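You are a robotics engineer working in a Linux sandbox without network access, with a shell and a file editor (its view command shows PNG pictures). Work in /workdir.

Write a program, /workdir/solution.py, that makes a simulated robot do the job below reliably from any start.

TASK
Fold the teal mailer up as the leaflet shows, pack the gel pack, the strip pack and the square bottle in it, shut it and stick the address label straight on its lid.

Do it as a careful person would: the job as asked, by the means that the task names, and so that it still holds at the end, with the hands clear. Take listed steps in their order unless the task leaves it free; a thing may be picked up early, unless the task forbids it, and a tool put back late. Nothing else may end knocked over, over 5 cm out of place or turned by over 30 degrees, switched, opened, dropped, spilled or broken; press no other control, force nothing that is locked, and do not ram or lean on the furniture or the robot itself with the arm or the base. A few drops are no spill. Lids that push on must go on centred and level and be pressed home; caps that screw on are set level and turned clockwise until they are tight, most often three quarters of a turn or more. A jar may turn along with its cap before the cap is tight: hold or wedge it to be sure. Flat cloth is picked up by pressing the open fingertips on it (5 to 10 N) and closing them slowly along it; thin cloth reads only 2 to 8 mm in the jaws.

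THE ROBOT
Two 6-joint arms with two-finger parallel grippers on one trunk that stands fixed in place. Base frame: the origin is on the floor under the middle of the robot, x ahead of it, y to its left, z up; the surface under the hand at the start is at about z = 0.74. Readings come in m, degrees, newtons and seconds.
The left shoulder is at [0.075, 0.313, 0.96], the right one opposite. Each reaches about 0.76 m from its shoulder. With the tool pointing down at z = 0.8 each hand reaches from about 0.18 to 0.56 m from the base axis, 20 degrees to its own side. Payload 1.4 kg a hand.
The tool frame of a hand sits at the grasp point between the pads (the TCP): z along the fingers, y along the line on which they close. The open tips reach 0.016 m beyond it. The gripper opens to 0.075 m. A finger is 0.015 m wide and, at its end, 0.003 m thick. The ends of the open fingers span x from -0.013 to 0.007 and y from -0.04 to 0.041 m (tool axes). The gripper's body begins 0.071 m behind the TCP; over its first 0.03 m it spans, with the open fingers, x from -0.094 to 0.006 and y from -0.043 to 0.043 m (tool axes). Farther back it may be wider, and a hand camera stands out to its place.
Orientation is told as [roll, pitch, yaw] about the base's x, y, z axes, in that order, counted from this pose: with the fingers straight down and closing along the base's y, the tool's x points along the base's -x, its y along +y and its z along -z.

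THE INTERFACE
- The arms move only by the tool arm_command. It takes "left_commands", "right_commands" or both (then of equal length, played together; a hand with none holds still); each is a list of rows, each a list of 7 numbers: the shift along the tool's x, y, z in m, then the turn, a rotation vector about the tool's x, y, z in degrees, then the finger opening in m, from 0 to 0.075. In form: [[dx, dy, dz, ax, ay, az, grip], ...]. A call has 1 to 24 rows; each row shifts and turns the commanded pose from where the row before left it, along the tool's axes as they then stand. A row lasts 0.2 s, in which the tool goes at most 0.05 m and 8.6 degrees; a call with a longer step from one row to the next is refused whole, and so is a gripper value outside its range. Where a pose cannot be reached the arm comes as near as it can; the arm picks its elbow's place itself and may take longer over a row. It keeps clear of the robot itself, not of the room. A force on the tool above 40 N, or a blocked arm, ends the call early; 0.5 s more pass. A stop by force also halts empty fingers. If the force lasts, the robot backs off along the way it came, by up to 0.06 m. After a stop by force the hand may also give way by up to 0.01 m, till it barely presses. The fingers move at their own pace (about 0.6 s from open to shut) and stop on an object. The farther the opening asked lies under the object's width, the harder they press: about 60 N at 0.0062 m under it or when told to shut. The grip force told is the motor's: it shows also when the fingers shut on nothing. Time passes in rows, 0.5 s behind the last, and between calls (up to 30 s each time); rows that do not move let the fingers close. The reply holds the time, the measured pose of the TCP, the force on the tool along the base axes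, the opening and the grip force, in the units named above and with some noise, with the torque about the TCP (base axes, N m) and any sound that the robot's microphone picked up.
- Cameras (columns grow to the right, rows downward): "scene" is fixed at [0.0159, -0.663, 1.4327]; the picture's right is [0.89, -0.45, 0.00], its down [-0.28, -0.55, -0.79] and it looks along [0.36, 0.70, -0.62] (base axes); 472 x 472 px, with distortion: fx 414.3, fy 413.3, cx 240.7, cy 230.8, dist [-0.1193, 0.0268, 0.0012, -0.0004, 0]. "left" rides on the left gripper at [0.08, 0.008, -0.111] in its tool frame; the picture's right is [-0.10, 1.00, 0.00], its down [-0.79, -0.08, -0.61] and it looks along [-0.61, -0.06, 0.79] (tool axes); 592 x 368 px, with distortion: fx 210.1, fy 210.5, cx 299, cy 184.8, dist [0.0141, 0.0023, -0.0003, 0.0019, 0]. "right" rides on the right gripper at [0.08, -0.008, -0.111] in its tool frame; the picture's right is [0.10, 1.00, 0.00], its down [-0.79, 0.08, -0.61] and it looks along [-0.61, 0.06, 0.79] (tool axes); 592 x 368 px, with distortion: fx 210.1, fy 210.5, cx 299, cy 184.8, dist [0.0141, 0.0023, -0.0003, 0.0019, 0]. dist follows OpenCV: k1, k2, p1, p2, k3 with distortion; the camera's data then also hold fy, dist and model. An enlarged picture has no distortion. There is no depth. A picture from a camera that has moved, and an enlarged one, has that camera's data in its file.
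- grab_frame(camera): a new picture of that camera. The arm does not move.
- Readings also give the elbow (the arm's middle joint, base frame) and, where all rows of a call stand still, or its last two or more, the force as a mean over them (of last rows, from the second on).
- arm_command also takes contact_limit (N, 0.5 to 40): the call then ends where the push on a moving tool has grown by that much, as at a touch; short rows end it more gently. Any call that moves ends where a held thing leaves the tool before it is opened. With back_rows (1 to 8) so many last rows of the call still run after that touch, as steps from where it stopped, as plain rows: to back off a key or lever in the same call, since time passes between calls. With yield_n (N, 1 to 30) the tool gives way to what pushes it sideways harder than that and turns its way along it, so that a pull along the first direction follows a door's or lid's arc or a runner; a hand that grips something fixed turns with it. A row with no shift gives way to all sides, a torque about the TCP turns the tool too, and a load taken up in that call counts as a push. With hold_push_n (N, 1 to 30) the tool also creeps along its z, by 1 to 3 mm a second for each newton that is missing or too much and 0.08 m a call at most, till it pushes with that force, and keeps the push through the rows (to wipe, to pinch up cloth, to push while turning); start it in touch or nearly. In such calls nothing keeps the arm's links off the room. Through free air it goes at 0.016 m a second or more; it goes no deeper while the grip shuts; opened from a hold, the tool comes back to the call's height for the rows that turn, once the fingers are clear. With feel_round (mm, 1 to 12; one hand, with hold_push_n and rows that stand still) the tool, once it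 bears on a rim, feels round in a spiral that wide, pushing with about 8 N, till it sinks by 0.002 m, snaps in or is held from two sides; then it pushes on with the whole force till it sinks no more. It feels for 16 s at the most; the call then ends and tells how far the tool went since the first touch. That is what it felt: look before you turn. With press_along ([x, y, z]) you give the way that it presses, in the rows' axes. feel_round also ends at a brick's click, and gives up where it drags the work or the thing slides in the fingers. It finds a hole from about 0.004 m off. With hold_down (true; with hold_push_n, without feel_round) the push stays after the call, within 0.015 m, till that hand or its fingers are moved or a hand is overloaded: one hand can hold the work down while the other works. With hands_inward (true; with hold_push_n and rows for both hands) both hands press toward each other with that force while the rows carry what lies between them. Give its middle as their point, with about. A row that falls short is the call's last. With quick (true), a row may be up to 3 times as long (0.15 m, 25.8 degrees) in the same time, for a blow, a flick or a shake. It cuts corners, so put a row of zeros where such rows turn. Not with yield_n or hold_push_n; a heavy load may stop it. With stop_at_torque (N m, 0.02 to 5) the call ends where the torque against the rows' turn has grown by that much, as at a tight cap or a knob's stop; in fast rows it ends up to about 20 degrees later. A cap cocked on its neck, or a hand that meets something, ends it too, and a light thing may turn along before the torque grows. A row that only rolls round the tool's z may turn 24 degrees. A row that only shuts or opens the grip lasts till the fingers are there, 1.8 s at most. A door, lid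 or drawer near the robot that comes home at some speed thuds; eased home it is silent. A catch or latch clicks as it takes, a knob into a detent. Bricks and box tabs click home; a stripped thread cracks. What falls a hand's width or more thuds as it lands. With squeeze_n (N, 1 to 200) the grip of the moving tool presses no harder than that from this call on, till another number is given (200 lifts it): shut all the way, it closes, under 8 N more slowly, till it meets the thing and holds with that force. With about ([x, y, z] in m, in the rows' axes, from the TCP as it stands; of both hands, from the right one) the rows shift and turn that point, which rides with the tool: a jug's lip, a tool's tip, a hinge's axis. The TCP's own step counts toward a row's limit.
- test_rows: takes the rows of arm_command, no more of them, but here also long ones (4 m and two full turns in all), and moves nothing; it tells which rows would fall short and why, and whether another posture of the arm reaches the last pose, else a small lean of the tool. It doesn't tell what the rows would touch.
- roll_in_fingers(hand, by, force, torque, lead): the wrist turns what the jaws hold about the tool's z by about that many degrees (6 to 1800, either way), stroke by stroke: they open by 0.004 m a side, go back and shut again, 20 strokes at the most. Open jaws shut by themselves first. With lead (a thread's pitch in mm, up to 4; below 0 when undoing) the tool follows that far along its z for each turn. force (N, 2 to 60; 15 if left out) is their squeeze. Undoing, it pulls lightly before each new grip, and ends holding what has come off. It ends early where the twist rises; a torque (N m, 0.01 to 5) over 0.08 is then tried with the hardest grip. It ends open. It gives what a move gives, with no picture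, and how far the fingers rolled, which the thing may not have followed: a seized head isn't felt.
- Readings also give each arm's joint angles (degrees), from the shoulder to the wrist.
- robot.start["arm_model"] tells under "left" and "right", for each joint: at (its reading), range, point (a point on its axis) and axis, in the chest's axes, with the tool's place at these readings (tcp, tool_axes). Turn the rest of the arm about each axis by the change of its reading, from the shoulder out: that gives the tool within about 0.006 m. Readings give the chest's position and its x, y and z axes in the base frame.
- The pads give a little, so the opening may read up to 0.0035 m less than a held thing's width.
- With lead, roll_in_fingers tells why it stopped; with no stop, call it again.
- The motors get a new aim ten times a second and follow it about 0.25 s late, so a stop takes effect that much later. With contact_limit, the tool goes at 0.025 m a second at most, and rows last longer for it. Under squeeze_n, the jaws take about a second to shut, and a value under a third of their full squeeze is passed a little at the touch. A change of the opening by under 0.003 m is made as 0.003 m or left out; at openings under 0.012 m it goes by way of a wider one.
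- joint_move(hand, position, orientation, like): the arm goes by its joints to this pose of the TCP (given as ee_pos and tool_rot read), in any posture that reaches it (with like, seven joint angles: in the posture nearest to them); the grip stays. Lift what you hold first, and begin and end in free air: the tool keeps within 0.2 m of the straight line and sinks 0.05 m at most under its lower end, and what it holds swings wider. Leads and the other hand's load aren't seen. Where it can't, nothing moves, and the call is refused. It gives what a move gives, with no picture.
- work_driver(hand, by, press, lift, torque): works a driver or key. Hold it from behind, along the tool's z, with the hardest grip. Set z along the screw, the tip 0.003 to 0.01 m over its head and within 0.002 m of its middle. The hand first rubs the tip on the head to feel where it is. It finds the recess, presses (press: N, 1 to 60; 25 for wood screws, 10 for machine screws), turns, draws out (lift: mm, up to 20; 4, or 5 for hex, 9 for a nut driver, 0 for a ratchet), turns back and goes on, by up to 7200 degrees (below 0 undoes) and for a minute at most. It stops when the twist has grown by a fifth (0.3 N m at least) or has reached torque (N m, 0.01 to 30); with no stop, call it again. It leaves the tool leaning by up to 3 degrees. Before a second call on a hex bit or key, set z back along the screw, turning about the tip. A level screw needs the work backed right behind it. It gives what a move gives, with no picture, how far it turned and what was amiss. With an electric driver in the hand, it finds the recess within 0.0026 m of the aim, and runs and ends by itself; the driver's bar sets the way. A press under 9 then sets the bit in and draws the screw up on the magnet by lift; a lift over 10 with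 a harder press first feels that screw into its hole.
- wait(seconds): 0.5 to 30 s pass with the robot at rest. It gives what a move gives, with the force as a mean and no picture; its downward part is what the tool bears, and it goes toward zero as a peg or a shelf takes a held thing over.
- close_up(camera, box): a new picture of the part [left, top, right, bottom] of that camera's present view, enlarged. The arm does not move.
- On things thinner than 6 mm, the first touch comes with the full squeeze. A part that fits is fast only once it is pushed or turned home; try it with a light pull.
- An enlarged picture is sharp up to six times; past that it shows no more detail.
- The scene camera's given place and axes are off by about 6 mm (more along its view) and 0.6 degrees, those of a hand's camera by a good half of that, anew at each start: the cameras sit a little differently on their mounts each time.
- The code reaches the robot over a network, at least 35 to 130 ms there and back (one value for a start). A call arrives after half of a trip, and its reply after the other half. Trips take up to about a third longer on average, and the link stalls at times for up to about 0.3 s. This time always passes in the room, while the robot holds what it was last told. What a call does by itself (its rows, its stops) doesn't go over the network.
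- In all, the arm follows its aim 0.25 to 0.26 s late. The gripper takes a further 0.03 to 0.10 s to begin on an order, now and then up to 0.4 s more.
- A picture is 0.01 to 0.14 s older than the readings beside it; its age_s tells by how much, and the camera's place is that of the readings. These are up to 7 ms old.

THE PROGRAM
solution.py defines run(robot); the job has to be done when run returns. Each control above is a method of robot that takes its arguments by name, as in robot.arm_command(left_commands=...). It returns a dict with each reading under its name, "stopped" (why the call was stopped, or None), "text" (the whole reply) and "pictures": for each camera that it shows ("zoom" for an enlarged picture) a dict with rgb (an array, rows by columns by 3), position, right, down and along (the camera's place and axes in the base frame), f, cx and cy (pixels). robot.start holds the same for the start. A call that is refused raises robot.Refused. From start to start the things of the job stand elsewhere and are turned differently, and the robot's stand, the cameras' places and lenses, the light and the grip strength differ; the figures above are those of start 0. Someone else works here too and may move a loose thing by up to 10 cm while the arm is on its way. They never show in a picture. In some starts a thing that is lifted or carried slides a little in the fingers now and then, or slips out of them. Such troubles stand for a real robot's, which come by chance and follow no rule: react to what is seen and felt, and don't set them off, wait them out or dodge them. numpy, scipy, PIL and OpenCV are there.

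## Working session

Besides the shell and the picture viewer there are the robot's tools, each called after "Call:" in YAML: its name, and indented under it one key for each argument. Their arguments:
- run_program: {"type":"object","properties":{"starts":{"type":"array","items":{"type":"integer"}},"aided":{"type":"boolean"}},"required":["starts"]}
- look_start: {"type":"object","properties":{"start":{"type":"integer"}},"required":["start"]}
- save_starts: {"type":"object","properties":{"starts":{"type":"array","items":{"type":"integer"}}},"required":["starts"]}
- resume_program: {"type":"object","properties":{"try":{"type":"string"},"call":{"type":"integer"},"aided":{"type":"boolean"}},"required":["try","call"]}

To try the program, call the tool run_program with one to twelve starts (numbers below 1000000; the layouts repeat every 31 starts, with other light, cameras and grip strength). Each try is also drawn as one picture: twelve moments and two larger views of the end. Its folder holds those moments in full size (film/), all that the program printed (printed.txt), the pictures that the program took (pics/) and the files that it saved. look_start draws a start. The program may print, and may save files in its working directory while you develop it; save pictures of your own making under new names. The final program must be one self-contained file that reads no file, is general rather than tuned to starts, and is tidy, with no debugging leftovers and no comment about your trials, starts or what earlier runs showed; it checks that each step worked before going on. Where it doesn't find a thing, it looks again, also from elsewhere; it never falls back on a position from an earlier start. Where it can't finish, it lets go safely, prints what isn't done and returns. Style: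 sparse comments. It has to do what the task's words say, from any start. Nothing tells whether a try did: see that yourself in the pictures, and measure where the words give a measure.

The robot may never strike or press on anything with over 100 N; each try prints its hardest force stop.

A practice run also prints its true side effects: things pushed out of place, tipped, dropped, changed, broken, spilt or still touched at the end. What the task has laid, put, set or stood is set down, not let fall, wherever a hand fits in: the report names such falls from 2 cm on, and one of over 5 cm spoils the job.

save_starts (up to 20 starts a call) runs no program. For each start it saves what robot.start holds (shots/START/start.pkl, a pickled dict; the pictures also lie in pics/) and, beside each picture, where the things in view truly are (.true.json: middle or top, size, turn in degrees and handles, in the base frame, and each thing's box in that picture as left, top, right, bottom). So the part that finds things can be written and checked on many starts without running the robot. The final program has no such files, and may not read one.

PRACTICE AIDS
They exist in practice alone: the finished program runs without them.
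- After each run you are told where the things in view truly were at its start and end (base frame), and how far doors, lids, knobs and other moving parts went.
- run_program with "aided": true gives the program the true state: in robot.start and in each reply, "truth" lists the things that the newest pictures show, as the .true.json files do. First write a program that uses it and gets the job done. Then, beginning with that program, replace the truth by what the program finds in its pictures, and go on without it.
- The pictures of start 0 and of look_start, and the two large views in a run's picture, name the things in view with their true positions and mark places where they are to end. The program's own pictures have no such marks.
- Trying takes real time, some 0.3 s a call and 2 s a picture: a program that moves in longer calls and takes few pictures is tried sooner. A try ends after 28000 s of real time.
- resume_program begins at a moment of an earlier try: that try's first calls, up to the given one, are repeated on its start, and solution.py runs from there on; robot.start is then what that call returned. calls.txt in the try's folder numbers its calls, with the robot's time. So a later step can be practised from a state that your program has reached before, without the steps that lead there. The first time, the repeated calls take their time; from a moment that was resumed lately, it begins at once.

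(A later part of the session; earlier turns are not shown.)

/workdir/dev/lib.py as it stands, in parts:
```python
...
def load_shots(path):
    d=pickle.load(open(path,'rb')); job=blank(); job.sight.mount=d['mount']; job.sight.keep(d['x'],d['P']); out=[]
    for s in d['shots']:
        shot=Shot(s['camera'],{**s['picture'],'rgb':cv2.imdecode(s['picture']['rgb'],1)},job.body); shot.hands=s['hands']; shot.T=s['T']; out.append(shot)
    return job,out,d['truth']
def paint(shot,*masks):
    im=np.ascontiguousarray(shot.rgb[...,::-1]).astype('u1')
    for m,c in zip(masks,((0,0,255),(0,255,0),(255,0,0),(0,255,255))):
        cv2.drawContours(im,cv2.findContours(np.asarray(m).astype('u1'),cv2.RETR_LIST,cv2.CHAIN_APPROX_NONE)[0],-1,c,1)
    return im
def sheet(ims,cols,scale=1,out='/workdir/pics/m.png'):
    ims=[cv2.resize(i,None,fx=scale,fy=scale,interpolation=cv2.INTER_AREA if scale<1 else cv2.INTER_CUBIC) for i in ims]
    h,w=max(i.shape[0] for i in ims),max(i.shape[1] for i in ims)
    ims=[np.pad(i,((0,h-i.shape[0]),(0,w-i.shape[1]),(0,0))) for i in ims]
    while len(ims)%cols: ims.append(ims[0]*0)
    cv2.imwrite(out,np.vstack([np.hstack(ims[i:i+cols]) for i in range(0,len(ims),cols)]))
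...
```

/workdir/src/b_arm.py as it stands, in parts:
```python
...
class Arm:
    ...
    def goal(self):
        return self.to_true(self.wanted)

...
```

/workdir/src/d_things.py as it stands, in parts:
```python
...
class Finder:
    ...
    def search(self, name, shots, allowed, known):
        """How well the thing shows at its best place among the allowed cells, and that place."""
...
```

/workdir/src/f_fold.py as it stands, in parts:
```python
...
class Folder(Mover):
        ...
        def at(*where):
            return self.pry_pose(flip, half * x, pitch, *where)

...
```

```bash
cd /workdir; rm -f pics/m.png; for s in 28 13 16 24 25; do echo "=== $s"; grep "TRUE\|hover\|done" runs/094_start$s/log.txt | grep -v SAVED| sed 's/ lid \[.*box/ box/' | cut -c1-260; done; cat > /tmp/v.py <<'E'
exec(open('/workdir/dev/lib.py').read())
ims=[]
for f,sn in [('094_start24/shots_605_watch','094_start24/s599_reached'),('094_start25/shots_591_watch','094_start25/s585_reached')]:
    ims.append(cv2.imread(f'/workdir/runs/{sn}.jpg'))
    for g in (f,f[:-9]+str(int(f[-9:-6])+2)+'_watch'):
        job,shots,truth=load_shots(f'/workdir/runs/{g}.pkl'); s=shots[0]
        ims.append(paint(s))
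ims=[cv2.resize(i,(560,int(560*i.shape[0]/i.shape[1]))) for i in ims]
sheet(ims,3,0.9)
E
python3 /tmp/v.py
```

```text
=== 28
[580] hover [  1.9   7.3  86.3   9.  -21.9  19.    8.8 -15.9  13.7   2.   14.9  82.8] [0.  3.3 3.7] TRUE label [0.386, -0.032, 0.851] -92.0 t49 [0.814, 0.888] box [0.392, -0.006, 0.741] -90.0
[585] hover [-0.6 27.4 80.8 -0.9 -0.7 14.1 -1.7 -0.7 13.  -1.  29.4 82.1] [-0.   0.6 -0. ] TRUE label [0.407, -0.025, 0.848] -88.0 t48 [0.812, 0.883] box [0.392, -0.006, 0.741] -90.0
[587] TRUE label [0.409, -0.027, 0.835] -88.0 t47 [0.801, 0.87] box [0.392, -0.006, 0.741] -90.0
[589] TRUE label [0.398, -0.03, 0.808] -93.0 t3 [0.797, 0.819] box [0.392, -0.006, 0.741] -90.0
[595] TRUE label [0.397, -0.03, 0.8] -93.0 t4 [0.797, 0.803] box [0.392, -0.006, 0.741] -90.0
[604] TRUE label [0.398, -0.03, 0.799] -93.0 t3 [0.797, 0.802] box [0.392, -0.006, 0.741] -90.0
[609] TRUE label [0.397, -0.03, 0.799] -93.0 t3 [0.797, 0.802] box [0.392, -0.006, 0.741] -90.0
[617] done [3.3 4.9 0.5] -3.67 96 TRUE label [0.397, -0.03, 0.799] -93.0 t3 [0.797, 0.802] box [0.392, -0.007, 0.741] -90.0
=== 13
[579] hover [  3.7   6.8  90.    2.6 -25.4  19.7   2.1 -26.3  19.6   3.5   7.2  91.2] [ 0.   0.1 -0.5] TRUE label [0.367, -0.035, 0.856] -89.0 t51 [0.819, 0.893] box [0.377, -0.012, 0.741] -91.0
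[584] hover [-1.2 30.2 82.  -0.1 -1.6 12.  -0.7 -0.6 10.2 -1.4 34.  83. ] [0.  1.1 0.6] TRUE label [0.392, -0.032, 0.846] -89.0 t51 [0.809, 0.883] box [0.377, -0.012, 0.741] -91.0
[586] TRUE label [0.398, -0.033, 0.835] -89.0 t48 [0.8, 0.87] box [0.377, -0.012, 0.741] -91.0
[588] TRUE label [0.385, -0.034, 0.809] -94.0 t3 [0.797, 0.821] box [0.38, -0.009, 0.741] -91.0
[594] TRUE label [0.384, -0.035, 0.799] -94.0 t3 [0.797, 0.802] box [0.38, -0.009, 0.741] -91.0
[603] TRUE label [0.384, -0.034, 0.799] -94.0 t3 [0.797, 0.801] box [0.38, -0.009, 0.741] -91.0
[608] TRUE label [0.383, -0.034, 0.799] -94.0 t3 [0.797, 0.801] box [0.38, -0.009, 0.741] -91.0
[616] done [4.7 3.8 0.6] -3.15 95 TRUE label [0.383, -0.034, 0.799] -94.0 t3 [0.797, 0.801] box [0.38, -0.009, 0.741] -91.0
=== 16
[643] hover [ -5.6  -3.8  77.6   2.  -15.7  32.7   2.   -9.2  27.7  -5.5   3.1  73.6] [-0.   3.1  4. ] TRUE label [0.377, -0.028, 0.853] -96.0 t31 [0.827, 0.879] box [0.384, -0.009, 0.741] -93.0
[648] hover [ 3.4 11.  54.7  1.4 -0.2 10.3  1.1 -2.2  9.8  3.2  9.5 55.3] [-0.   0.3 -1.2] TRUE label [0.387, -0.032, 0.833] -91.0 t31 [0.808, 0.858] box [0.384, -0.009, 0.741] -93.0
[650] TRUE label [0.39, -0.031, 0.824] -93.0 t28 [0.801, 0.847] box [0.384, -0.009, 0.741] -93.0
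[652] TRUE label [0.388, -0.033, 0.807] -96.0 t2 [0.797, 0.817] box [0.384, -0.009, 0.741] -93.0
[658] TRUE label [0.386, -0.033, 0.802] -97.0 t8 [0.797, 0.807] box [0.384, -0.009, 0.741] -93.0
[668] TRUE label [0.386, -0.033, 0.799] -96.0 t3 [0.797, 0.802] box [0.384, -0.009, 0.741] -93.0
[674] TRUE label [0.385, -0.033, 0.799] -96.0 t3 [0.797, 0.802] box [0.384, -0.008, 0.741] -93.0
[682] done [3.5 2.4 1. ] -3.6 96 TRUE label [0.386, -0.033, 0.799] -96.0 t3 [0.797, 0.802] box [0.384, -0.008, 0.741] -93.0
=== 24
=== 25
```

View /workdir/pics/m.png

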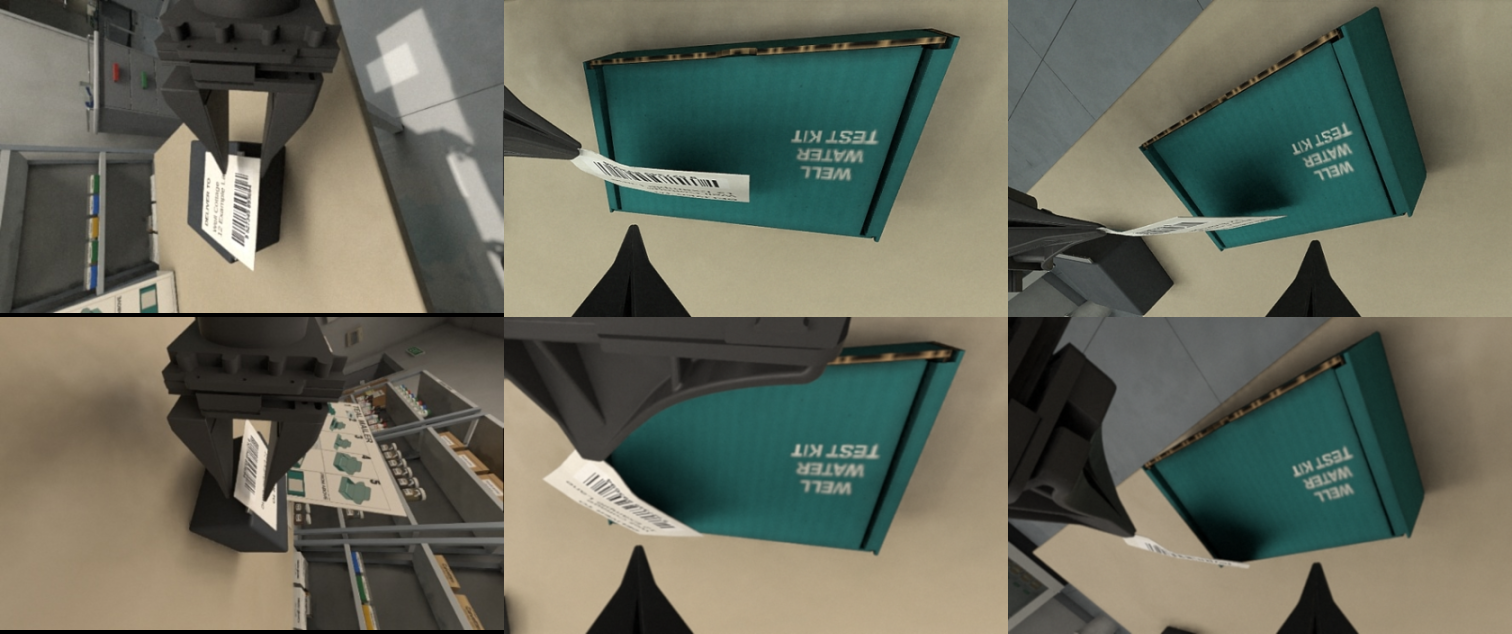

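```bash
cd /workdir; cat src/g_lid.py; sed -n '/SAVED wings/,$p' runs/094_start19/log.txt | grep -v "File\|~~\|self\.\|step()\|raise\|Traceback\|plan viewing" | cut -c1-250 | head -70
```

```text
# ---------------------------------------------------------------- the lid

class Comb:
    """A hand that comes over a crease: one fingertip folds the panel toward the other, which stays behind the lid."""

    def __init__(self, name, flip, along, slant):
        self.name, self.flip, self.along, self.slant = name, flip, along, slant

    def aim(self, frame, angle, radius, tilt, width, back=0, **folds):
        _, at, out, _ = PANELS[self.name]
        side = abs(np.cross(out, Z))
        inward, closing = Z * cos(angle) - out * sin(angle), Z * cos(tilt) + out * sin(tilt)
        z = (Z * sin(tilt) - out * cos(tilt)) * cos(self.slant) - side * sin(self.slant)
        tip = at + side * self.along + radius * (out * cos(angle) + Z * sin(angle)) - HALF * inward
        tip = tip - closing * (width / 2 + 3 * (inward @ closing > 0))
        T = frame @ pose(tip, np.c_[np.cross(self.flip * closing, z), self.flip * closing, z])
        return Aim(backed(T, back), width, frame[:3, :3] @ inward, {**folds, self.name: max(0, angle)},
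                   family('lid') if angle > -10 else ())


class Closer(Folder):
    # The fold, the fingertip's distance from the crease, the hand's tilt and its opening.
    WING = np.array([(-25, 35, 15, 14), (5, 33, 15, 14), (45, 31, 12, 30), (90, 30, 5, 50), (125, 30, 0, 44),
                     (155, 31, 0, 27), (176, 31, 0, 7)], float)
    FLAP = np.array([(-22, 45, 15, 24), (5, 44, 15, 24), (45, 42, 15, 44), (85, 38, 25, 58), (113, 35, 35, 50)], float)
    AJAR, CORNER = 18, 38

    def lid_frame(self, angle):
        return self.sight.place @ frames({'back': self.sight.folds['back'], 'lid': angle})['lid']

    def hold_lid(self, arm, frame, inset, widths):
        """Checks the pinch on the lid and presses the mailer down with it; from now on the hand tells where the lid is."""
        if not widths[0] < arm.width < widths[1]:
            raise Failure('the fingers have missed the lid')
        frame = frame @ pose(Z * (apply(inv(frame), arm.at[:3, 3])[2] - HALF - inset))
        self.anchor = arm.name, inv(arm.at) @ frame
        self.go(arm, Aim(arm.at, 0, -Z * 12), rest=1)

    def held_lid(self):
        """Renews the mailer's place and the lid's fold from the hand that holds the lid."""
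        name, offset = self.anchor
        T = getattr(self, name).at
        normal, (x, _, z) = (T @ offset)[:3, 2], inv(offset)[:3, 3]
        angle, yaw = np.degrees(np.arcsin(-normal[2])), bearing(normal) + 90
        on_lid = T[:3, 3] - normal * (z - HALF)
        across = 54 - (on_lid[2] - TABLE - 58 - HALF) * np.tan(np.radians(angle))
        self.sight.expect_place(flat(*(on_lid - turn(Z * yaw) @ (x, across, 0))[:2], yaw), 4)
        self.sight.expect('back', 90, 1)
        self.sight.expect('lid', angle, 3)
        return self.lid_frame(angle)

    def comb_aim(self, comb, table, stage, frame, **more):
        return comb.aim(frame, *(np.interp(stage, 10 * np.arange(len(table)), column) for column in table.T), **more)

    def take_lid(self, arm):
        s, place = arm.side, self.sight.place

        def taking(flip, along, slant):
            pinch = Pinch('lid', flip, -s * along, 86, -s * slant)
            return [{arm: pinch.aim(place, {'back': self.sight.folds['back'], 'lid': 0}, 40, back=back)} for back in (75, 0)]

        before, there = (scene[arm] for scene in self.plan_scenes(taking, (55, 35), (20, 25), SIGNS[1]))
        self.travel(arm, before, there)
        self.go(arm, Aim(there.T, 0), rest=3)
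        self.hold_lid(arm, self.lid_frame(0), 0, (1, 4.5))

    def fold_wing(self, s):
        """Folds a wing flat on the lid and keeps both pinched."""
        arm, upright = self.arm_at(s), self.held_lid()

        def combing(*stance):
            comb = Comb(('wing', s), *stance)
            aims = [self.comb_aim(comb, self.WING, stage, upright, back=back) for stage, back in ((0, 40), (0, 0), (30, 0), (60, 0))]
            if s < 0:
                aims.append(self.comb_aim(comb, self.WING, 60, self.lid_frame(self.AJAR), lid=self.AJAR, flap=116))
                aims[-1].touch = ['lid', comb.name]
            return [{arm: aim} for aim in aims]

        def aim_at(stage):
            return self.comb_aim(comb, self.WING, stage, self.held_lid())

        stance = self.plan(combing, (162, 35), (12, 20), SIGNS[1])
        comb = Comb(('wing', s), *stance)
        self.travel(arm, combing(*stance)[0][arm], aim_at(0).T)
        effort = 3
        for stages in ((12, 16), (20, 25, 30), (40, 50)):
            effort = self.steer(arm, aim_at, stages, effort, 7)
            snap(self, f'wing{stages[-1]}', (arm.name,), arm=arm)
        self.go(arm, Aim(arm.goal, 0), Aim(aim_at(60).T, 0), rest=3)
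        snap(self, 'squeezed', (arm.name,), arm=arm)
        self.sight.expect(('wing', s), 172, 3)
        self.hold_lid(arm, self.held_lid(), 2, (3.5, 11))
        self.held_lid()
        log(err(self))

    def leave_wing(self, s):
        arm = self.arm_at(s)
        self.go(arm, Aim(arm.at, 0), Aim(arm.at, 24), rest=2)
        ahead = self.way((0, -1, 0))
        self.go(arm, Aim(shifted(backed(arm.goal, 15), ahead * 12), 50), Aim(shifted(backed(arm.goal, 50), ahead * 20), 70),
                Aim(shifted(backed(arm.goal, 95), ahead * 20), 70), speed=80)
        self.sight.expect(('wing', s), 101, 5)
        snap(self, 'wing', (arm.name,), arm=arm)

    def corner_aim(self, comb, lid):
        """The corner of lid and flap, held between the fingertips and pushed toward the table."""
        aim = comb.aim(self.lid_frame(lid), *self.FLAP[-1, :3], self.CORNER, lid=lid)
        slope = np.clip(lid - 30, 0, 20)
        aim.push = self.way((0, sin(slope), -cos(slope)))
        return aim

    def fold_flap(self):
        arm, holder = self.right, self.left
        grasp = inv(self.held_lid()) @ holder.at
        self.go(holder, *[Aim(self.lid_frame(a) @ grasp, 0, -Z * 12) for a in (self.AJAR / 2, self.AJAR)], speed=60, rest=1)
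        ajar = self.held_lid()
        snap(self, 'ajar', ('right',), arm=self.left)

        def aim_at(stage):
            return self.comb_aim(comb, self.FLAP, stage, self.held_lid())

        def combing(*stance):
            comb = Comb('flap', *stance)
            aims = [self.comb_aim(comb, self.FLAP, k, ajar, back=back) for k, back in ((0, 20), (0, 0), (40, 0))]
            return [{arm: aim} for aim in aims] + [{arm: self.corner_aim(comb, 68), holder: Aim(self.rest_pose(holder), 0)}]

        stance = self.plan(combing, (20, 15), (25, 25), SIGNS[1])
        comb = Comb('flap', *stance)
        self.travel(arm, combing(*stance)[0][arm], aim_at(0).T)
        effort = 6
        for stages in ((12, 16), (20, 25), (30, 35), (40,)):
            effort = self.steer(arm, aim_at, stages, effort, 11)
            snap(self, f'flap{stages[-1]}', (arm.name,), arm=arm)
            log(err(self))
        self.sight.expect('flap', 112, 4)
        corner = self.corner_aim(comb, self.sight.folds['lid'])
        self.go(arm, Aim(corner.T, corner.grip, arm.push), speed=20, rest=2)
        self.go(arm, Aim(corner.T, corner.grip, corner.push * 6))
        snap(self, 'corner', (arm.name,), arm=arm)
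        return comb

    def shut(self, comb):
        arm = self.right
        for lid, effort in zip((28, 36, 44, 52, 58, 64, 69), (6.5, 6.5, 6, 5, 4.5, 4, 3.5)):
            aim = self.corner_aim(comb, lid)
            self.go(arm, Aim(aim.T, aim.grip, aim.push * effort), speed=90)
            snap(self, f'lid{lid}', ('left',), arm=arm)
        save(self, 'tucked')
        start = self.corner_aim(comb, 69)
        for lid, lean, width, push in ((69, 17, 58, 4), (72, 34, 75, 4), (81, 34, 75, 5), (90, 34, 75, 6), (90, 34, 75, 10)):
            R = turn(self.way(-X) * lean) @ start.T[:3, :3]
            tip = apply(self.lid_frame(lid), (comb.along, 183, -1))
            self.go(arm, Aim(pose(tip + R[:, 1] * comb.flip * width / 2, R), width, -Z * push), speed=50, rest=1)
            snap(self, f'down{lid}', ('left',), arm=arm)
        self.robot.wait(seconds=10)
        self.go(arm, shifted(arm.goal, Z * 60), rest=3)
        for name in family('lid'):
            self.sight.expect(name, 90, 1)
        snap(self, 'free', ('scene', 'left'), arm=arm)

    def close(self):
        self.look(self.left, self.right, moved=6)
        self.take_side(1)
        self.set_tray(flat(max(self.edge + 50, 390), 0, -90))
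        save(self, 'square')
        self.take_lid(self.left)
        self.fold_wing(1)
        self.let_go(self.left, 40, 75)
        self.fold_wing(-1)
        self.leave_wing(1)
        save(self, 'wings')
        comb = self.fold_flap()
        self.leave_wing(-1)
        self.shut(comb)
        self.park(self.right)
        self.park(self.left)
[571] SAVED wings
[573] ajar [0.394, -0.002, 0.741] -89.0 t0 wL=172 tL=81 lid=18 beL=90 iL=98 oL=90 wR=103 feL=90 back=91 | l at [-59.1  38.5 101.7] goal [-59.9  40.8 102.1] F [  0.5   0.7 -11.8] w 6.3
[573] plan combing [ 1. 20. 15.] [ 7. 89. 75. 50.  7. 30.] 0.0 
[577] steer 12 1 [-1.7  1.3  4.2] 4.97 [ 0.  -1.9  3.1]
[578] steer 16 0 [-2.  -1.9 -1.5] 5.4 [-0.4 -0.8  1.5]
[579] flap16 [0.389, -0.003, 0.741] -91.0 t0 wL=172 flap=19 tL=81 lid=25 iL=98 beL=90 oL=90 feL=90 back=91 wR=103 | r at [ 22.    9.3 189.5] goal [ 20.1   8.  188.1] F [-0.7 -4.1 -2.6] w 35.4
[579] err [ -2.7 -26.8   0. ] -1.4 feR=90(+0) oR=90(+1) tR=81(+1) iR=98(-0) front=89(+0) beR=90(+0) back=91(-1) wR=103(-2) feL=90(+0) iL=98(-0) tL=81(+1) oL=90(+1) beL=90(+0) lid=25(-4) wL=172(+0) flap=19(-19)
[580] steer 20 0 [-2.1  2.4  3.7] 4.61 [-0.  -0.3  0.1]
[584] steer 25 3 [-2.8  2.7  1.2] 3.0 [-1.2  0.5  0. ]
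[585] flap25 [0.388, -0.003, 0.741] -91.0 t0 wL=172 flap=58 tL=81 lid=25 iL=98 beL=90 oL=90 wR=103 feL=90 back=91 | r at [ 22.8   4.  160.8] goal [ 20.    6.6 161.9] F [-1.6  0.2 -1.5] w 51.3
[585] err [ -2.8 -26.    0. ] -1.4 feR=90(+0) oR=90(+1) tR=81(+1) iR=98(-0) front=89(+0) beR=90(+0) back=91(-1) wR=103(-2) feL=90(+0) iL=98(-0) tL=81(+1) oL=90(+1) beL=90(+0) lid=25(-5) wL=172(+0) flap=58(-58)
[589] steer 30 3 [-2.4  2.2 -0. ] 3.88 [-1.7  0.8  0.2]
[591] steer 35 1 [-2.6  0.9  0. ] 5.04 [-1.6  0.2 -0. ]
[592] flap35 [0.391, -0.004, 0.741] -90.0 t0 wL=172 flap=86 lid=22 tL=81 wR=103 iL=98 beL=90 oL=90 feL=90 back=91 | r at [ 22.6  12.5 136.7] goal [ 19.9  12.8 136.6] F [-1.7  2.3 -4.2] w 54.9
[592] err [ -3.6 -24.9   0. ] -1.0 feR=90(+0) oR=90(+1) tR=81(+1) iR=98(-0) front=89(+0) beR=90(+0) back=91(-1) wR=103(-2) feL=90(+0) iL=98(-0) tL=81(+1) oL=90(+1) beL=90(+0) lid=22(-3) wL=172(+0) flap=86(-86)
[595] steer 40 2 [-1.  -2.1  0. ] 5.65 [-1.3 -1.3 -1.2]
[596] flap40 [0.392, -0.005, 0.741] -89.0 t0 wL=172 flap=102 lid=22 tL=81 wR=103 beL=90 iL=98 oL=90 feL=90 tR=81 | r at [ 21.   19.4 128.7] goal [ 20.1  17.2 128.7] F [-1.4  1.9 -5.2] w 49.8
[596] err [ -4.9 -24.2   0. ] -1.6 feR=90(+0) oR=90(+1) tR=81(+1) iR=98(-0) front=89(+0) beR=90(+0) back=91(-1) wR=103(-2) feL=90(+0) iL=98(-0) tL=81(+1) oL=90(+1) beL=90(+0) lid=22(-3) wL=172(+0) flap=102(-102)
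[597]    ! arm_command stopped in row 4 (right hand): the held thing left the tool; the comma []
[598]    ! arm_command stopped in row 4 (right hand): the held thing left the tool; the comma []
[599]    ! arm_command stopped in row 3 (right hand): the held thing left the tool; the comma []
[602] corner [0.391, -0.005, 0.741] -89.0 t0 wL=172 flap=113 lid=21 tL=81 wR=103 beL=90 iL=98 oL=90 feL=90 tR=81 | r at [ 19.2  20.2 130.1] goal [ 20.   11.5 130.4] F [-0.4 -1.9 -7.5] w 38.1
[605] wing [0.391, -0.005, 0.741] -89.0 t0 flap=112 lid=23 wR=103 wL=103 tR=81 tL=81 back=91 iR=98 front=90 oR=90 | l at [-135.5   -0.6  157.3] goal [-135.3   -0.2  157.9] F [-1.6 -0.8  0.9] w 70.2
[607] lid28 [0.391, -0.005, 0.741] -89.0 t0 flap=105 lid=41 wR=103 tR=81 wL=103 front=90 tL=81 iR=98 back=91 oR=90 | r at [ 21.   -0.  115.4] goal [ 20.    0.8 122.8] F [ 0.1 -0.1 -3.6] w 38.4
[609] lid36 [0.391, -0.005, 0.741] -89.0 t0 flap=104 lid=49 wR=103 tR=81 front=90 wL=103 iR=98 feR=90 oR=90 tL=81 | r at [ 21.6  -7.5 105.7] goal [ 20.   -7.4 114.7] F [ 0.3 -0.1 -2.5] w 38.4
[611] lid44 [0.391, -0.005, 0.741] -89.0 t0 flap=104 lid=57 wR=103 front=90 tR=81 iR=98 feR=90 oR=90 back=91 wL=103 | r at [ 21.7 -13.6  95.9] goal [ 20.  -14.5 105.7] F [ 0.9 -0.5 -0.3] w 38.4
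[612]    ! arm_command stopped in row 2 (right hand): the held thing left the tool; the comma []
[614] lid52 [0.392, -0.005, 0.741] -89.0 t0 flap=98 lid=60 wR=103 front=90 tR=81 feR=90 iR=98 oR=90 wL=103 tL=81 | r at [ 21.5 -18.7  92.3] goal [ 20.  -20.3  95.7] F [ 0.3 -0.8 -0.9] w 38.4
[616] lid58 [0.392, -0.005, 0.741] -89.0 t0 flap=90 lid=70 front=90 wR=103 tR=81 feR=90 iR=98 oR=90 back=91 tL=81 | r at [ 22.4 -24.9  81.2] goal [ 20.  -23.7  87.7] F [ 0.5 -0.4 -0.4] w 38.1
[617]    ! arm_command stopped in row 1 (right hand): the held thing left the tool; the comma []
[619] lid64 [0.393, -0.005, 0.741] -89.0 t0 flap=83 lid=75 front=90 wR=103 tR=81 feR=90 iR=98 oR=90 tL=81 back=91 | r at [ 23.8 -28.3  73.6] goal [ 20.  -26.2  79.4] F [ 0.6 -0.9  0.9] w 37.8
[621] lid69 [0.394, -0.005, 0.741] -88.0 t0 flap=80 front=90 lid=77 wR=103 feR=90 tR=81 iR=98 oR=90 tL=81 beR=90 | r at [ 23.9 -30.8  69.9] goal [ 20.  -27.6  72.4] F [-0.4  1.6 -2.1] w 37.8
[621] SAVED tucked
[623] down69 [0.39, -0.006, 0.741] -89.0 t0 flap=64 front=90 lid=73 wR=103 tR=81 feR=90 iR=98 oR=90 tL=81 wL=103 | r at [ 24.6 -40.6  75.2] goal [ 20.  -39.1  78.8] F [-0.3 -0.3 -4. ] w 58.2
[625] down72 [0.39, -0.006, 0.741] -89.0 t0 flap=64 lid=75 front=90 wR=103 tR=81 feR=90 iR=98 oR=90 tL=81 wL=103 | r at [ 23.9 -47.7  79.7] goal [ 20.  -50.3  83.8] F [-0.2 -1.2 -2.3] w 75.0
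[627] down81 [0.39, -0.006, 0.741] -89.0 t0 flap=63 front=90 lid=84 wR=103 feR=90 tR=81 iR=98 oR=90 tL=81 beR=90 | r at [ 22.7 -51.1  67.8] goal [ 20.  -53.2  73.1] F [-0.4 -1.2 -4.4] w 75.0
[629] down90 [0.39, -0.006, 0.741] -89.0 t0 flap=50 front=91 lid=86 wR=103 feR=90 tR=81 iR=98 oR=90 tL=81 beR=90 | r at [ 22.8 -51.7  64.1] goal [ 20.  -54.5  62. ] F [-1.6 -0.4 -9.8] w 75.0
[631] down90 [0.39, -0.006, 0.741] -89.0 t0 flap=49 front=91 lid=86 wR=103 feR=90 tR=81 iR=98 oR=90 tL=81 beR=90 | r at [ 22.9 -52.4  63.3] goal [ 20.  -54.5  62. ] F [ -1.4  -0.4 -13.3] w 75.0
[635] free [0.381, -0.01, 0.741] -91.0 t0 flap=51 lid=53 wR=103 front=91 wL=103 tR=81 tL=81 feR=90 iR=98 oR=90 | r at [ 20.3 -54.4 121.2] goal [ 20.  -54.5 122. ] F [-0.4 -0.6  2.2] w 75.0
[639] SAVED close
[641] box 0.44 [ 9.9  1.5 -0.1] -0.11
[643] box 0.53 [ 9.1  4.2 -0.5] -0.81
[643] lid 61 53
<run_path>.Failure: the lid does not go down

[649] real 1997.68 cpu 59.82
```

```bash
cd /workdir; for r in runs/091_start* runs/094_start*; do grep -q "lid28" $r/log.txt || continue; echo -n "${r#runs/} "; python3 - $r/log.txt <<'E'
import re,sys
out=[]
for l in open(sys.argv[1]):
    m=re.match(r'\[\d+\] (corner|lid\d+|down\d+) .*',l)
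    if m:
        lid=re.search(r' lid=(-?\d+)',l); fl=re.search(r' flap=(-?\d+)',l)
        a=re.search(r'at \[(.*?)\] goal \[(.*?)\] F \[(.*?)\]',l); at,goal,F=[list(map(float,x.split())) for x in a.groups()]
        out.append(f"{m[1][-2:]}:{lid[1] if lid else '?'}/{fl[1] if fl else '?'}({at[2]-goal[2]:.0f})")
print(' '.join(out))
E
done; sed -n '/def steer/,/def fold_front/p' src/f_fold.py
```

```text
091_start11 er:21/116(-0) 28:30/116(-1) 36:38/116(-1) 44:46/116(-1) 52:54/116(-1) 58:60/116(1) 64:65/115(1) 69:70/114(2) 69:65/103(1) 72:66/103(1) 81:80/98(-2) 90:91/88(-4) 90:91/88(-4)
091_start13 er:22/116(-2) 28:31/116(-2) 36:38/116(-2) 44:46/116(-2) 52:54/116(-2) 58:59/115(0) 64:63/115(2) 69:64/114(8) 69:63/105(3) 72:63/104(3) 81:64/104(13) 90:65/104(22) 90:66/104(21)
091_start16 er:21/115(1) 28:38/108(-4) 36:47/108(-6) 44:55/108(-6) 52:62/106(-5) 58:63/105(1) 64:63/110(5) 69:64/115(10) 69:63/104(4) 72:63/104(5) 81:64/104(13) 90:65/104(22) 90:66/103(21)
091_start2 er:20/116(-3) 28:30/116(-2) 36:38/116(-2) 44:46/116(-2) 52:55/115(-2) 58:61/115(-1) 64:66/115(-1) 69:71/113(-0) 69:66/103(-0) 72:67/103(-1) 81:79/99(-2) 90:91/88(-4) 90:91/88(-4)
091_start20 er:21/116(1) 28:33/116(-2) 36:41/116(-3) 44:49/116(-4) 52:58/116(-5) 58:64/114(-5) 64:70/114(-5) 69:72/110(-1) 69:67/103(-2) 72:70/102(-4) 81:83/96(-7) 90:91/88(-5) 90:91/88(-6)
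091_start23 er:20/116(1) 28:34/116(-4) 36:42/115(-4) 44:51/115(-5) 52:58/115(-4) 58:63/113(-3) 64:68/111(-1) 69:72/109(-0) 69:65/103(-0) 72:68/103(-2) 81:82/96(-6) 90:91/88(-4) 90:91/88(-4)
091_start3 er:22/116(-2) 28:31/116(-2) 36:39/116(-2) 44:47/116(-2) 52:54/116(-0) 58:59/115(1) 64:65/114(1) 69:69/112(2) 69:67/104(-1) 72:68/104(-0) 81:81/97(-4) 90:91/88(-4) 90:91/88(-5)
091_start30 er:21/116(0) 28:35/116(-5) 36:43/116(-5) 44:52/116(-6) 52:59/115(-6) 58:65/114(-5) 64:70/111(-3) 69:72/107(-0) 69:67/103(-3) 72:70/102(-4) 81:82/96(-7) 90:91/88(-5) 90:91/88(-5)
091_start4 er:20/116(1) 28:31/116(-1) 36:41/115(-2) 44:50/114(-4) 52:58/114(-5) 58:65/114(-5) 64:70/113(-4) 69:72/110(-0) 69:68/103(-3) 72:71/102(-4) 81:84/95(-7) 90:91/88(-5) 90:91/88(-5)
091_start7 er:21/116(1) 28:38/114(-4) 36:47/113(-7) 44:55/113(-7) 52:61/107(-4) 58:63/104(0) 64:64/112(5) 69:64/115(10) 69:64/104(4) 72:64/104(4) 81:86/94(-7) 90:91/88(-3) 90:91/88(-3)
091_start8 er:21/116(-0) 28:33/116(-3) 36:44/114(-5) 44:52/114(-6) 52:59/108(-5) 58:64/107(-3) 64:69/106(-2) 69:72/103(0) 69:64/104(1) 72:67/103(0) 81:79/99(-1) 90:91/88(-5) 90:91/88(-5)
094_start13 er:21/116(-1) 28:34/114(-3) 36:43/114(-4) 44:51/113(-5) 52:58/113(-4) 58:64/111(-3) 64:69/108(-2) 69:72/104(1) 69:67/103(-2) 72:70/103(-2) 81:83/96(-6) 90:91/88(-5) 90:91/88(-5)
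094_start15 er:22/116(-0) 28:32/116(-1) 36:40/116(-1) 44:49/115(-2) 52:58/112(-2) 58:63/110(-2) 64:69/107(-2) 69:74/107(-2) 69:69/102(-4) 72:70/102(-5) 81:82/96(-6) 90:91/88(-5) 90:91/88(-6)
094_start16 er:21/115(0) 28:39/110(-5) 36:48/108(-8) 44:56/108(-8) 52:64/108(-8) 58:68/104(-6) 64:74/102(-6) 69:74/102(2) 69:77/100(-10) 72:78/100(-8) 81:85/94(-7) 90:91/88(-4) 90:91/88(-4)
094_start19 er:21/113(-0) 28:41/105(-7) 36:49/104(-9) 44:57/104(-10) 52:60/98(-3) 58:70/90(-6) 64:75/83(-6) 69:77/80(-2) 69:73/64(-4) 72:75/64(-4) 81:84/63(-5) 90:86/50(2) 90:86/49(1)
094_start24 er:20/116(-1) 28:32/116(-3) 36:44/114(-6) 44:53/113(-7) 52:61/113(-7) 58:68/112(-8) 64:73/110(-7) 69:73/102(1) 69:69/102(-6) 72:70/102(-5) 81:80/97(-3) 90:91/88(-2) 90:91/88(-3)
094_start25 er:22/116(0) 28:33/116(-2) 36:42/116(-3) 44:51/115(-4) 52:61/114(-6) 58:67/113(-6) 64:72/112(-5) 69:73/102(2) 69:68/102(-1) 72:70/102(-2) 81:84/95(-5) 90:91/88(-2) 90:91/88(-2)
094_start28 er:21/116(-1) 28:36/115(-5) 36:44/114(-6) 44:53/114(-7) 52:59/112(-4) 58:64/109(-3) 64:70/106(-2) 69:72/102(1) 69:73/102(-4) 72:74/101(-4) 81:85/95(-6) 90:91/88(-4) 90:91/88(-4)
    def steer(self, arm, aim_at, stops, effort, most, sure=True):
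        """Goes through the stops against a crease, with as much push as it takes to get to each.

        The aims' pushes give the way in which the effort is expected.
        """
        aside = np.zeros(3)
        for stop in stops:
            for attempt in range(7):
                aim = aim_at(stop)
                ahead = unit(aim.push)
                aim.push = ahead * effort + aside
                self.go(arm, aim, speed=70)
                lag = (aim_at(stop).T - arm.at)[:3, 3]
                more, behind = 0.8 * arm.push_for(lag), lag @ ahead
                effort = float(np.clip(effort + more @ ahead + 0.3 * attempt * (behind > 3), 0, most))
                aside += more - ahead * (more @ ahead)
                aside *= min(1, most / 2 / (np.linalg.norm(aside) + 1e-9))
                if behind < 3.5 and np.linalg.norm(lag - behind * ahead) < 4:
                    break
            log('steer', stop, attempt, self.sight.place[:3, :3].T @ lag, effort, self.sight.place[:3, :3].T @ aside)
            if behind > 7 and sure:
                raise Failure('a crease does not give')
            aside /= 2
        return effort

    def pry_pose(self, flip, x, pitch, roll, shift=0, rise=0):
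        """Open fingers, one tip at the front wall's edge and one on the floor; a roll below 0 lifts the second."""
        R = turn(X * -roll) @ turn(Y * pitch) @ turn(Z * 90 * (1 - flip)) @ DOWN
        across = turn(X * -roll) @ Y * 37.5
        edge = vec(x, shift - 111.3, rise)
        return self.sight.place @ pose(edge + (across if roll < -2.3 else vec(0, 75, 3) - across), R)

    def pry_front(self, clear=245):
        """Catches the front wall's edge with one fingertip and levers it up about the other, which holds the floor down."""
        def prying(side, flip, half, x, pitch, roll):
            return [{self.arm_at(side): Aim(self.pry_pose(flip, half * x, pitch, *where), 75, -Z * press, touch=family('front'))}
                    for where, press in (((-8, -10, 35), 0), ((0,), 20), ((roll,), 20))]

        side, flip, half, x, pitch, most = self.plan(prying, (45, 0, 28), (22, 22, 8), SIGNS[3])
        arm = self.arm_at(side)

        def at(*where):
            return self.pry_pose(flip, half * x, pitch, *where)

        def pressing(roll, grip, drive=6, press=25, share=1.0):
            T = about(apply(level, Y * flip * 37.5), self.way(-X) * (roll + 2.3)) @ level
            return Aim(T, grip, self.way((0, drive, -press)), twist=np.cross(T[:3, 1] * flip * 39, -Z * press * share))

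        self.travel(arm, Aim(at(-8, -10, 35), 75), rest=1)
        self.look(arm, moved=6)
        self.go(arm, at(-8, -10, 10), Aim(at(-8, -10), 75, -Z * 2), Aim(at(-8, 7), 75, self.way((0, 1, -2))), speed=30, rest=1)
        cramped = clear - apply(self.sight.place, Y * -111)[0]
        if cramped > 15:
            self.go(arm, Aim(at(-8, cramped + 10), 75, self.way((0, 1, -2))), at(-8, cramped, 40), speed=40)
            self.sight.expect_place(self.sight.place @ pose(Y * (cramped + 8)), 1)
            return self.look(arm, moved=16)
        shift = (arm.at - at(-8))[:3, 3] @ self.way(Y)
        self.go(arm, Aim(at(-2.3, shift), 75, self.way((0, 1.5, -16))), speed=30, rest=2)
        level, reached = arm.at, 0
        self.go(arm, pressing(-2.3, 75, share=0.9), rest=1)
        self.go(arm, pressing(-2.3, 0, share=0.9), rest=3, squeeze_n=11)
        for roll, press in ((3, 25), (8, 24), (14, 22), (20, 22), (most, 22)):
            if self.go(arm, pressing(roll, 0, press=press), spin=20, again=0)['stopped'] or arm.width < 50:
                break
            reached = roll
        log('pry', reached, arm.width)
        self.go(arm, Aim(pressing(reached, 0).T, 75, -Z * 12), rest=3, squeeze_n=200)
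        self.go(arm, pressing(reached, 0).T, at(0, -5, 45))
        front = self.sight.folds['front']
        self.sight.expect('front', max(front, 0.5 * (front + 1.2 * reached - 8)), 5)
        self.sight.expect_place(self.sight.place @ pose(Y * max(0, shift)), 1)
        self.look(arm, moved=8)

    def front_aims(self, flip, along, slant):
        """Steep open fingers come down before the raised front wall, move on till its edge touches them, and shut."""
        place, front = self.sight.place, self.sight.folds['front']
        steep = max(front, min(front + 35, 65))
        depth = min(27, (57.3 * sin(front) - 5 * cos(steep) - 6 * abs(sin(slant))) / sin(steep))
        pinch = Pinch('front', flip, along, 57.3 - depth, slant)
        shut = shifted(pinch.aim(place, {'front': steep}).T,
                       57.3 * self.way((0, cos(steep) - cos(front), sin(front) - sin(steep))))
        wide = shifted(shut, 17 * self.way((0, sin(steep), cos(steep))))
        before = shifted(wide, self.way(-Y) * 12)
        return pinch, steep, [Aim(T, grip, touch=family('front')) for T, grip in (
            (backed(before, 45), 38), (before, 38), (shifted(wide, self.way(Y) * 3), 38), (shut, 0))]

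    def take_front(self, arm, *stance):
        pinch, steep, aims = self.front_aims(*stance)
        self.travel(arm, aims[0])
        self.go(arm, *aims[1:], speed=50, rest=3)
        self.go(arm, pinch.aim(self.sight.place, {'front': steep}, press=6), speed=50, rest=2)
        log('front taken', steep, pinch.radius, arm.width)
        if not 1 < arm.width < 4.5:
            self.let_go(arm)
            return None
        return pinch, steep

    def carrying(self, pinch, there, angles, press, count):
        """Aims that slide the mailer to a place while the front wall's fold goes from one angle to another."""
        return [pinch.aim(blend(self.sight.place, there, t), {'front': np.interp(t, (0, 1), angles)}, press=press)
                for t in np.linspace(0, 1, count)]

    def cranking(self, flip, along, slant, *there):
        pinch = Pinch('front', flip, along, 33, slant)
        aims = [pinch.aim(flat(*there), {'front': front}, press=press) for front, press in ((60, 0), (100, 8), (156, 16))]
        aims[-1].T = shifted(aims[-1].T, Z * 12)
        return [{self.left: aim} for aim in aims]

    def bring_front(self, goal):
        """Takes the front wall with either hand, bends it up and slides the mailer toward this place."""
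        def bringing(side, flip, half, along, slant, *there):
            pinch, steep, aims = self.front_aims(flip, half * along, slant)
            aims = aims[:3:2] + self.carrying(pinch, flat(*there), (steep, 90), 7, 4) + [pinch.aim(flat(*there), {'front': 62})]
            return [{self.arm_at(side): aim} for aim in aims]

        side, flip, half, along, slant, *there = self.plan(bringing, (42, 0, *goal), (20, 25, 60, 120, 70), SIGNS[3], 4)
        arm, there = self.arm_at(side), flat(*there)
        taken = self.take_front(arm, flip, half * along, slant)
        if taken:
            pinch, steep = taken
            self.go(arm, *self.carrying(pinch, there, (steep, 90), 7, 9), speed=100, rest=1)
            self.go(arm, *[pinch.aim(there, {'front': a}, press=4) for a in (75, 62)])
            self.let_go(arm)
            self.sight.expect_place(there, 6)
            self.sight.expect('front', 50, 8)
        self.park(arm)
        self.look(self.left, self.right, moved=14)

    def crank_front(self):
        """Folds the front wall so far over that it springs back to upright."""
        arm = self.left

        def cranking(flip, along, slant, *there):
            return [{arm: aim} for aim in self.front_aims(flip, along, slant)[2][:3:2]] + self.cranking(flip, along, slant, *there)

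        start = self.sight.place
        flip, along, slant, *there = self.plan(cranking, (-38, -8, *start[:2, 3], bearing(start[:, 0])), (18, 15, 50, 60, 25),
                                               SIGNS[1], 4)
        taken, there = self.take_front(arm, flip, along, slant), flat(*there)
        if taken:
            pinch, steep = taken
            self.go(arm, *self.carrying(pinch, there, (steep, 70), 3, 4), rest=1)
            self.sight.expect_place(there, 6)
            self.go(arm, *[pinch.aim(there, {'front': a}, press=8 + max(0, a - 110) / 5) for a in np.linspace(80, 156, 9)], rest=1)
            snap(self, 'over', arm=arm)
            self.robot.wait(seconds=30)
            self.go(arm, *[pinch.aim(there, {'front': a}, press=(a - 80) / 6) for a in range(145, 84, -10)])
            self.let_go(arm)
            self.sight.expect('front', 85, 8)
            for s in (1, -1):
                self.sight.expect(('front ear', s), -28, 8)
        self.park(arm)
        self.look(self.left, self.right, moved=8)

    def fold_front(self):
```

```bash
cd /workdir; sed -n '/def straddling/,/def take_side/p' src/f_fold.py; for s in 18; do grep "tab \|click\|rolled\|under " runs/094_start$s/log.txt | cut -c1-200; done; for s in 13 15 16 17 19 21 22 24 25 26 28; do echo -n "$s: "; grep -c "tab " runs/094_start$s/log.txt; done
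```

```text
    def straddling(self, s, pitch, grip, roll=0, press=0, z=13):
        """The fingers astride a side wall; rolled about its top, the inner tip pushes the inner wall outward."""
        upright = pose((99.8 - min(grip, 24) / 2, 0, z), turn(X * pitch) @ turn(Z * 90) @ DOWN)
        T = self.sight.place @ sided(s, about(vec(99.8, 0, 59.5), Y * -roll) @ upright)
        return Aim(T, grip, -Z * press, {('outer', s): 90, ('top', s): 82, ('inner', s): 98}, side_parts(s))

    def latch_side(self, arm, s, pitch):
        """Eases the inner wall's tabs over the floor, so slowly that they drop into their slots, and presses them home."""
        clicks = self.body.clicks
        self.go(arm, self.straddling(s, pitch, 35, z=15))
        self.go(arm, *[self.straddling(s, pitch, grip, press=-3) for grip in (31, 27, 23, 19, 14)], rest=2)
        tab(self, arm, s, 'narrow')
        for roll, press in ((13, 3), (15, 5), (17, 3), (15, 8)):
            self.go(arm, self.straddling(s, pitch, 14, 7), spin=8)
            self.go(arm, self.straddling(s, pitch, 14, roll, press), spin=2.2, rest=2)
            tab(self, arm, s, f'roll{roll}')
            self.go(arm, self.straddling(s, pitch, 14, roll / 2, 7), self.straddling(s, pitch, 14), spin=4)
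            tab(self, arm, s, 'back')
            if self.body.clicks > clicks:
                break
        self.go(arm, Aim(arm.at, 36), rest=1)
        x = abs(apply(inv(self.sight.place), arm.at[:3, 3])[0]) - 2
        top = self.sight.place @ sided(s, pose((x, 0, 62), turn(X * pitch) @ turn(Z * 90) @ DOWN))
        self.go(arm, Aim(shifted(top, Z * 20), 36))
        if self.body.clicks < clicks + 2:
            self.go(arm, Aim(shifted(top, Z * 20), 0), rest=2)
            self.go(arm, shifted(top, Z * 5), top, speed=25)
            for push in (3, 7, 11, 15):
                if self.body.clicks < clicks + 2 and arm.at[2, 3] > TABLE + 50:
                    self.go(arm, Aim(top, 0, -Z * push), rest=2)
                    log('press', push, self.body.clicks - clicks, state(self, arm))
            self.go(arm, top, shifted(top, Z * 20))
        tab(self, arm, s, 'pressed')
        return self.body.clicks > clicks

    def take_side(self, s):
[291] under [0.385, 0.017, 0.742] -73.0 t0 iR=3 tR=4 lid=2 oR=6 back=89 feR=81 | r at [213.1 -15.9   6.9] goal [207.6 -13.6  10.1] F [-2.3  0.8 -0.7] w 0.0
[307] rolled [0.385, 0.017, 0.741] -73.0 t0 iR=52 oR=90 feR=90 tR=99 beR=90 lid=2 front=87 | r at [84.9 -4.6 17.7] goal [87.5 -2.9 19. ] F [ 1.3 -0.4 -1.5] w 35.4
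[312] tab narrow o89.6 t80.4 i98.8 x90.91 at [91.7  7.6 20.4] roll -0.4 F [-0.6  0.7 -1.2] w14.2 tilt 0 0
[315] tab roll13 o90.5 t80.8 i99.6 x92.07 at [95.2  1.7 14.5] roll 7.3 F [ 2.8 -2.5  4.7] w12.5 tilt 1 0
[317] tab back o89.6 t81.0 i98.2 x90.90 at [94.9 -5.7  9.1] roll 0.3 F [-0.2 -0.   1.5] w13.6 tilt 0 0
[320] tab roll15 o90.4 t82.2 i98.2 x92.05 at [97.5  0.5 12.6] roll 10.2 F [ 1.8 -1.5  0.6] w16.5 tilt 0 0
[324] tab back o89.5 t82.8 i96.4 x90.87 at [94.7 -4.8  8.4] roll 0.2 F [-0.2  0.1  2. ] w13.6 tilt 0 0
[328] tab roll17 o90.4 t84.2 i96.3 x92.12 at [98.5 -3.7 11. ] roll 10.9 F [ 2.4 -1.5  5.4] w16.8 tilt 0 0
[332] tab back o89.5 t84.3 i94.9 x90.85 at [96.  -6.3  7.5] roll 0.5 F [-0.3 -0.2  2.1] w13.6 tilt 0 0
[335] tab roll15 o90.4 t85.6 i94.9 x92.11 at [98.  -5.8  8.3] roll 10.5 F [ 1.8 -0.6 -2.4] w16.8 tilt 0 0
[339] tab back o89.5 t85.0 i94.3 x90.94 at [95.8 -6.   8.1] roll 0.5 F [-0.3 -0.3  2.1] w13.9 tilt 0 0
[349] tab pressed o89.5 t93.7 i85.6 x90.92 at [95.7 -3.7 76.8] roll 0.5 F [ 0.4 -1.6  4.3] w0.0 tilt 0 0
[360] rolled [0.387, 0.015, 0.742] -73.0 t0 iR=86 feR=90 oR=90 tR=94 beR=90 lid=2 front=88 | r at [87.3 -8.4 15.3] goal [87.5 -2.9 19. ] F [ 0.2  1.3 -0.8] w 34.5
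[363] tab narrow o89.5 t93.4 i85.9 x90.92 at [95.2  4.5 15.8] roll 1.0 F [-1.   1.   0.3] w13.6 tilt 0 0
[366] tab roll13 o90.4 t93.4 i87.1 x92.11 at [98.   1.2 14.1] roll 9.7 F [ 1.3 -0.3 -0.6] w15.9 tilt 0 0
[370] tab back o89.5 t91.8 i87.5 x90.91 at [95.  -5.2  7.9] roll 0.3 F [-0.2 -0.6  2.6] w13.6 tilt 0 0
[373] tab roll15 o90.4 t91.9 i88.6 x92.10 at [98.3 -5.8  9.1] roll 10.2 F [ 2.1 -1.1  1.5] w16.5 tilt 0 0
[377] tab back o89.5 t90.6 i88.7 x90.91 at [94.5 -6.2  7.1] roll 0.0 F [ 0.  -0.6  3. ] w13.3 tilt 0 0
[381] tab roll17 o90.4 t91.3 i89.2 x92.09 at [98.3 -4.9  9.8] roll 10.8 F [ 2.5 -1.8  5.8] w17.1 tilt 0 0
[385] tab back o89.5 t89.9 i89.4 x90.91 at [95.3 -5.6  8. ] roll 0.4 F [-0.4 -0.1  2. ] w13.3 tilt 0 0
[388] tab roll15 o90.4 t90.9 i89.6 x92.09 at [97.3 -4.9  9.3] roll 9.8 F [ 2.1 -1.2 -1.5] w16.2 tilt 0 0
[392] tab back o89.5 t89.6 i89.7 x90.91 at [94.6 -5.   8.3] roll 0.4 F [-0.4  0.2  1.6] w13.3 tilt 0 0
[402] tab pressed o89.5 t91.1 i88.2 x90.91 at [92.4 -2.9 77.7] roll 0.1 F [ 0.5 -0.4  3.2] w0.0 tilt 0 0
[412] rolled [0.387, 0.016, 0.742] -73.0 t0 feR=90 iR=88 oR=90 tR=91 beR=90 lid=1 front=88 back=90 | r at [85.8 -9.1 14.1] goal [87.5 -2.9 19. ] F [0.8 0.8 0.3] w 35.1
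[415] tab narrow o89.5 t90.9 i88.4 x90.91 at [94.2  4.1 14.5] roll 0.6 F [-0.6  0.1  1.8] w14.5 tilt 0 0
[418] tab roll13 o90.4 t91.1 i89.4 x92.09 at [97.5 -0.7 12.1] roll 9.3 F [ 1.6 -0.9  0.9] w15.7 tilt 0 0
[422] tab back o89.5 t89.7 i89.6 x90.91 at [95.4 -5.7  7.4] roll -0.1 F [ 0.1 -0.7  3.3] w13.6 tilt 0 0
[425] tab roll15 o90.4 t90.7 i89.8 x92.09 at [98.5 -5.4  8.8] roll 10.1 F [ 2.  -1.1  1.8] w16.5 tilt 0 0
[429] tab back o89.5 t89.5 i89.8 x90.91 at [95.1 -5.4  8.2] roll 0.4 F [-0.2 -0.6  2.4] w13.6 tilt 0 0
[433] tab roll17 o90.4 t90.5 i90.0 x92.09 at [98.9 -5.1 10.3] roll 11.0 F [ 2.4 -1.5  5.3] w17.1 tilt 0 0
[437] tab back o89.5 t88.8 i90.5 x90.92 at [95.1 -5.9  7.5] roll 0.7 F [-0.5  0.2  1.5] w14.2 tilt 0 0
[440] tab roll15 o90.5 t89.0 i91.5 x92.09 at [96.2 -6.6  9.6] roll 8.4 F [ 3.  -1.5  1.1] w14.2 tilt 0 0
[442] tab back o89.5 t87.1 i92.2 x90.92 at [94.7 -8.1  7.5] roll 0.5 F [-0.5  0.7  0.8] w14.2 tilt 0 0
[452] tab pressed o89.5 t91.1 i88.2 x90.91 at [92.1 -2.2 77.6] roll 0.2 F [ 0.5 -1.   3.6] w0.0 tilt 0 0
    raise Failure('a side wall does not click home')
<run_path>.Failure: a side wall does not click home
13: 8
15: 10
16: 12
17: 12
19: 8
21: 12
22: 12
24: 12
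25: 8
26: 10
28: 8
```

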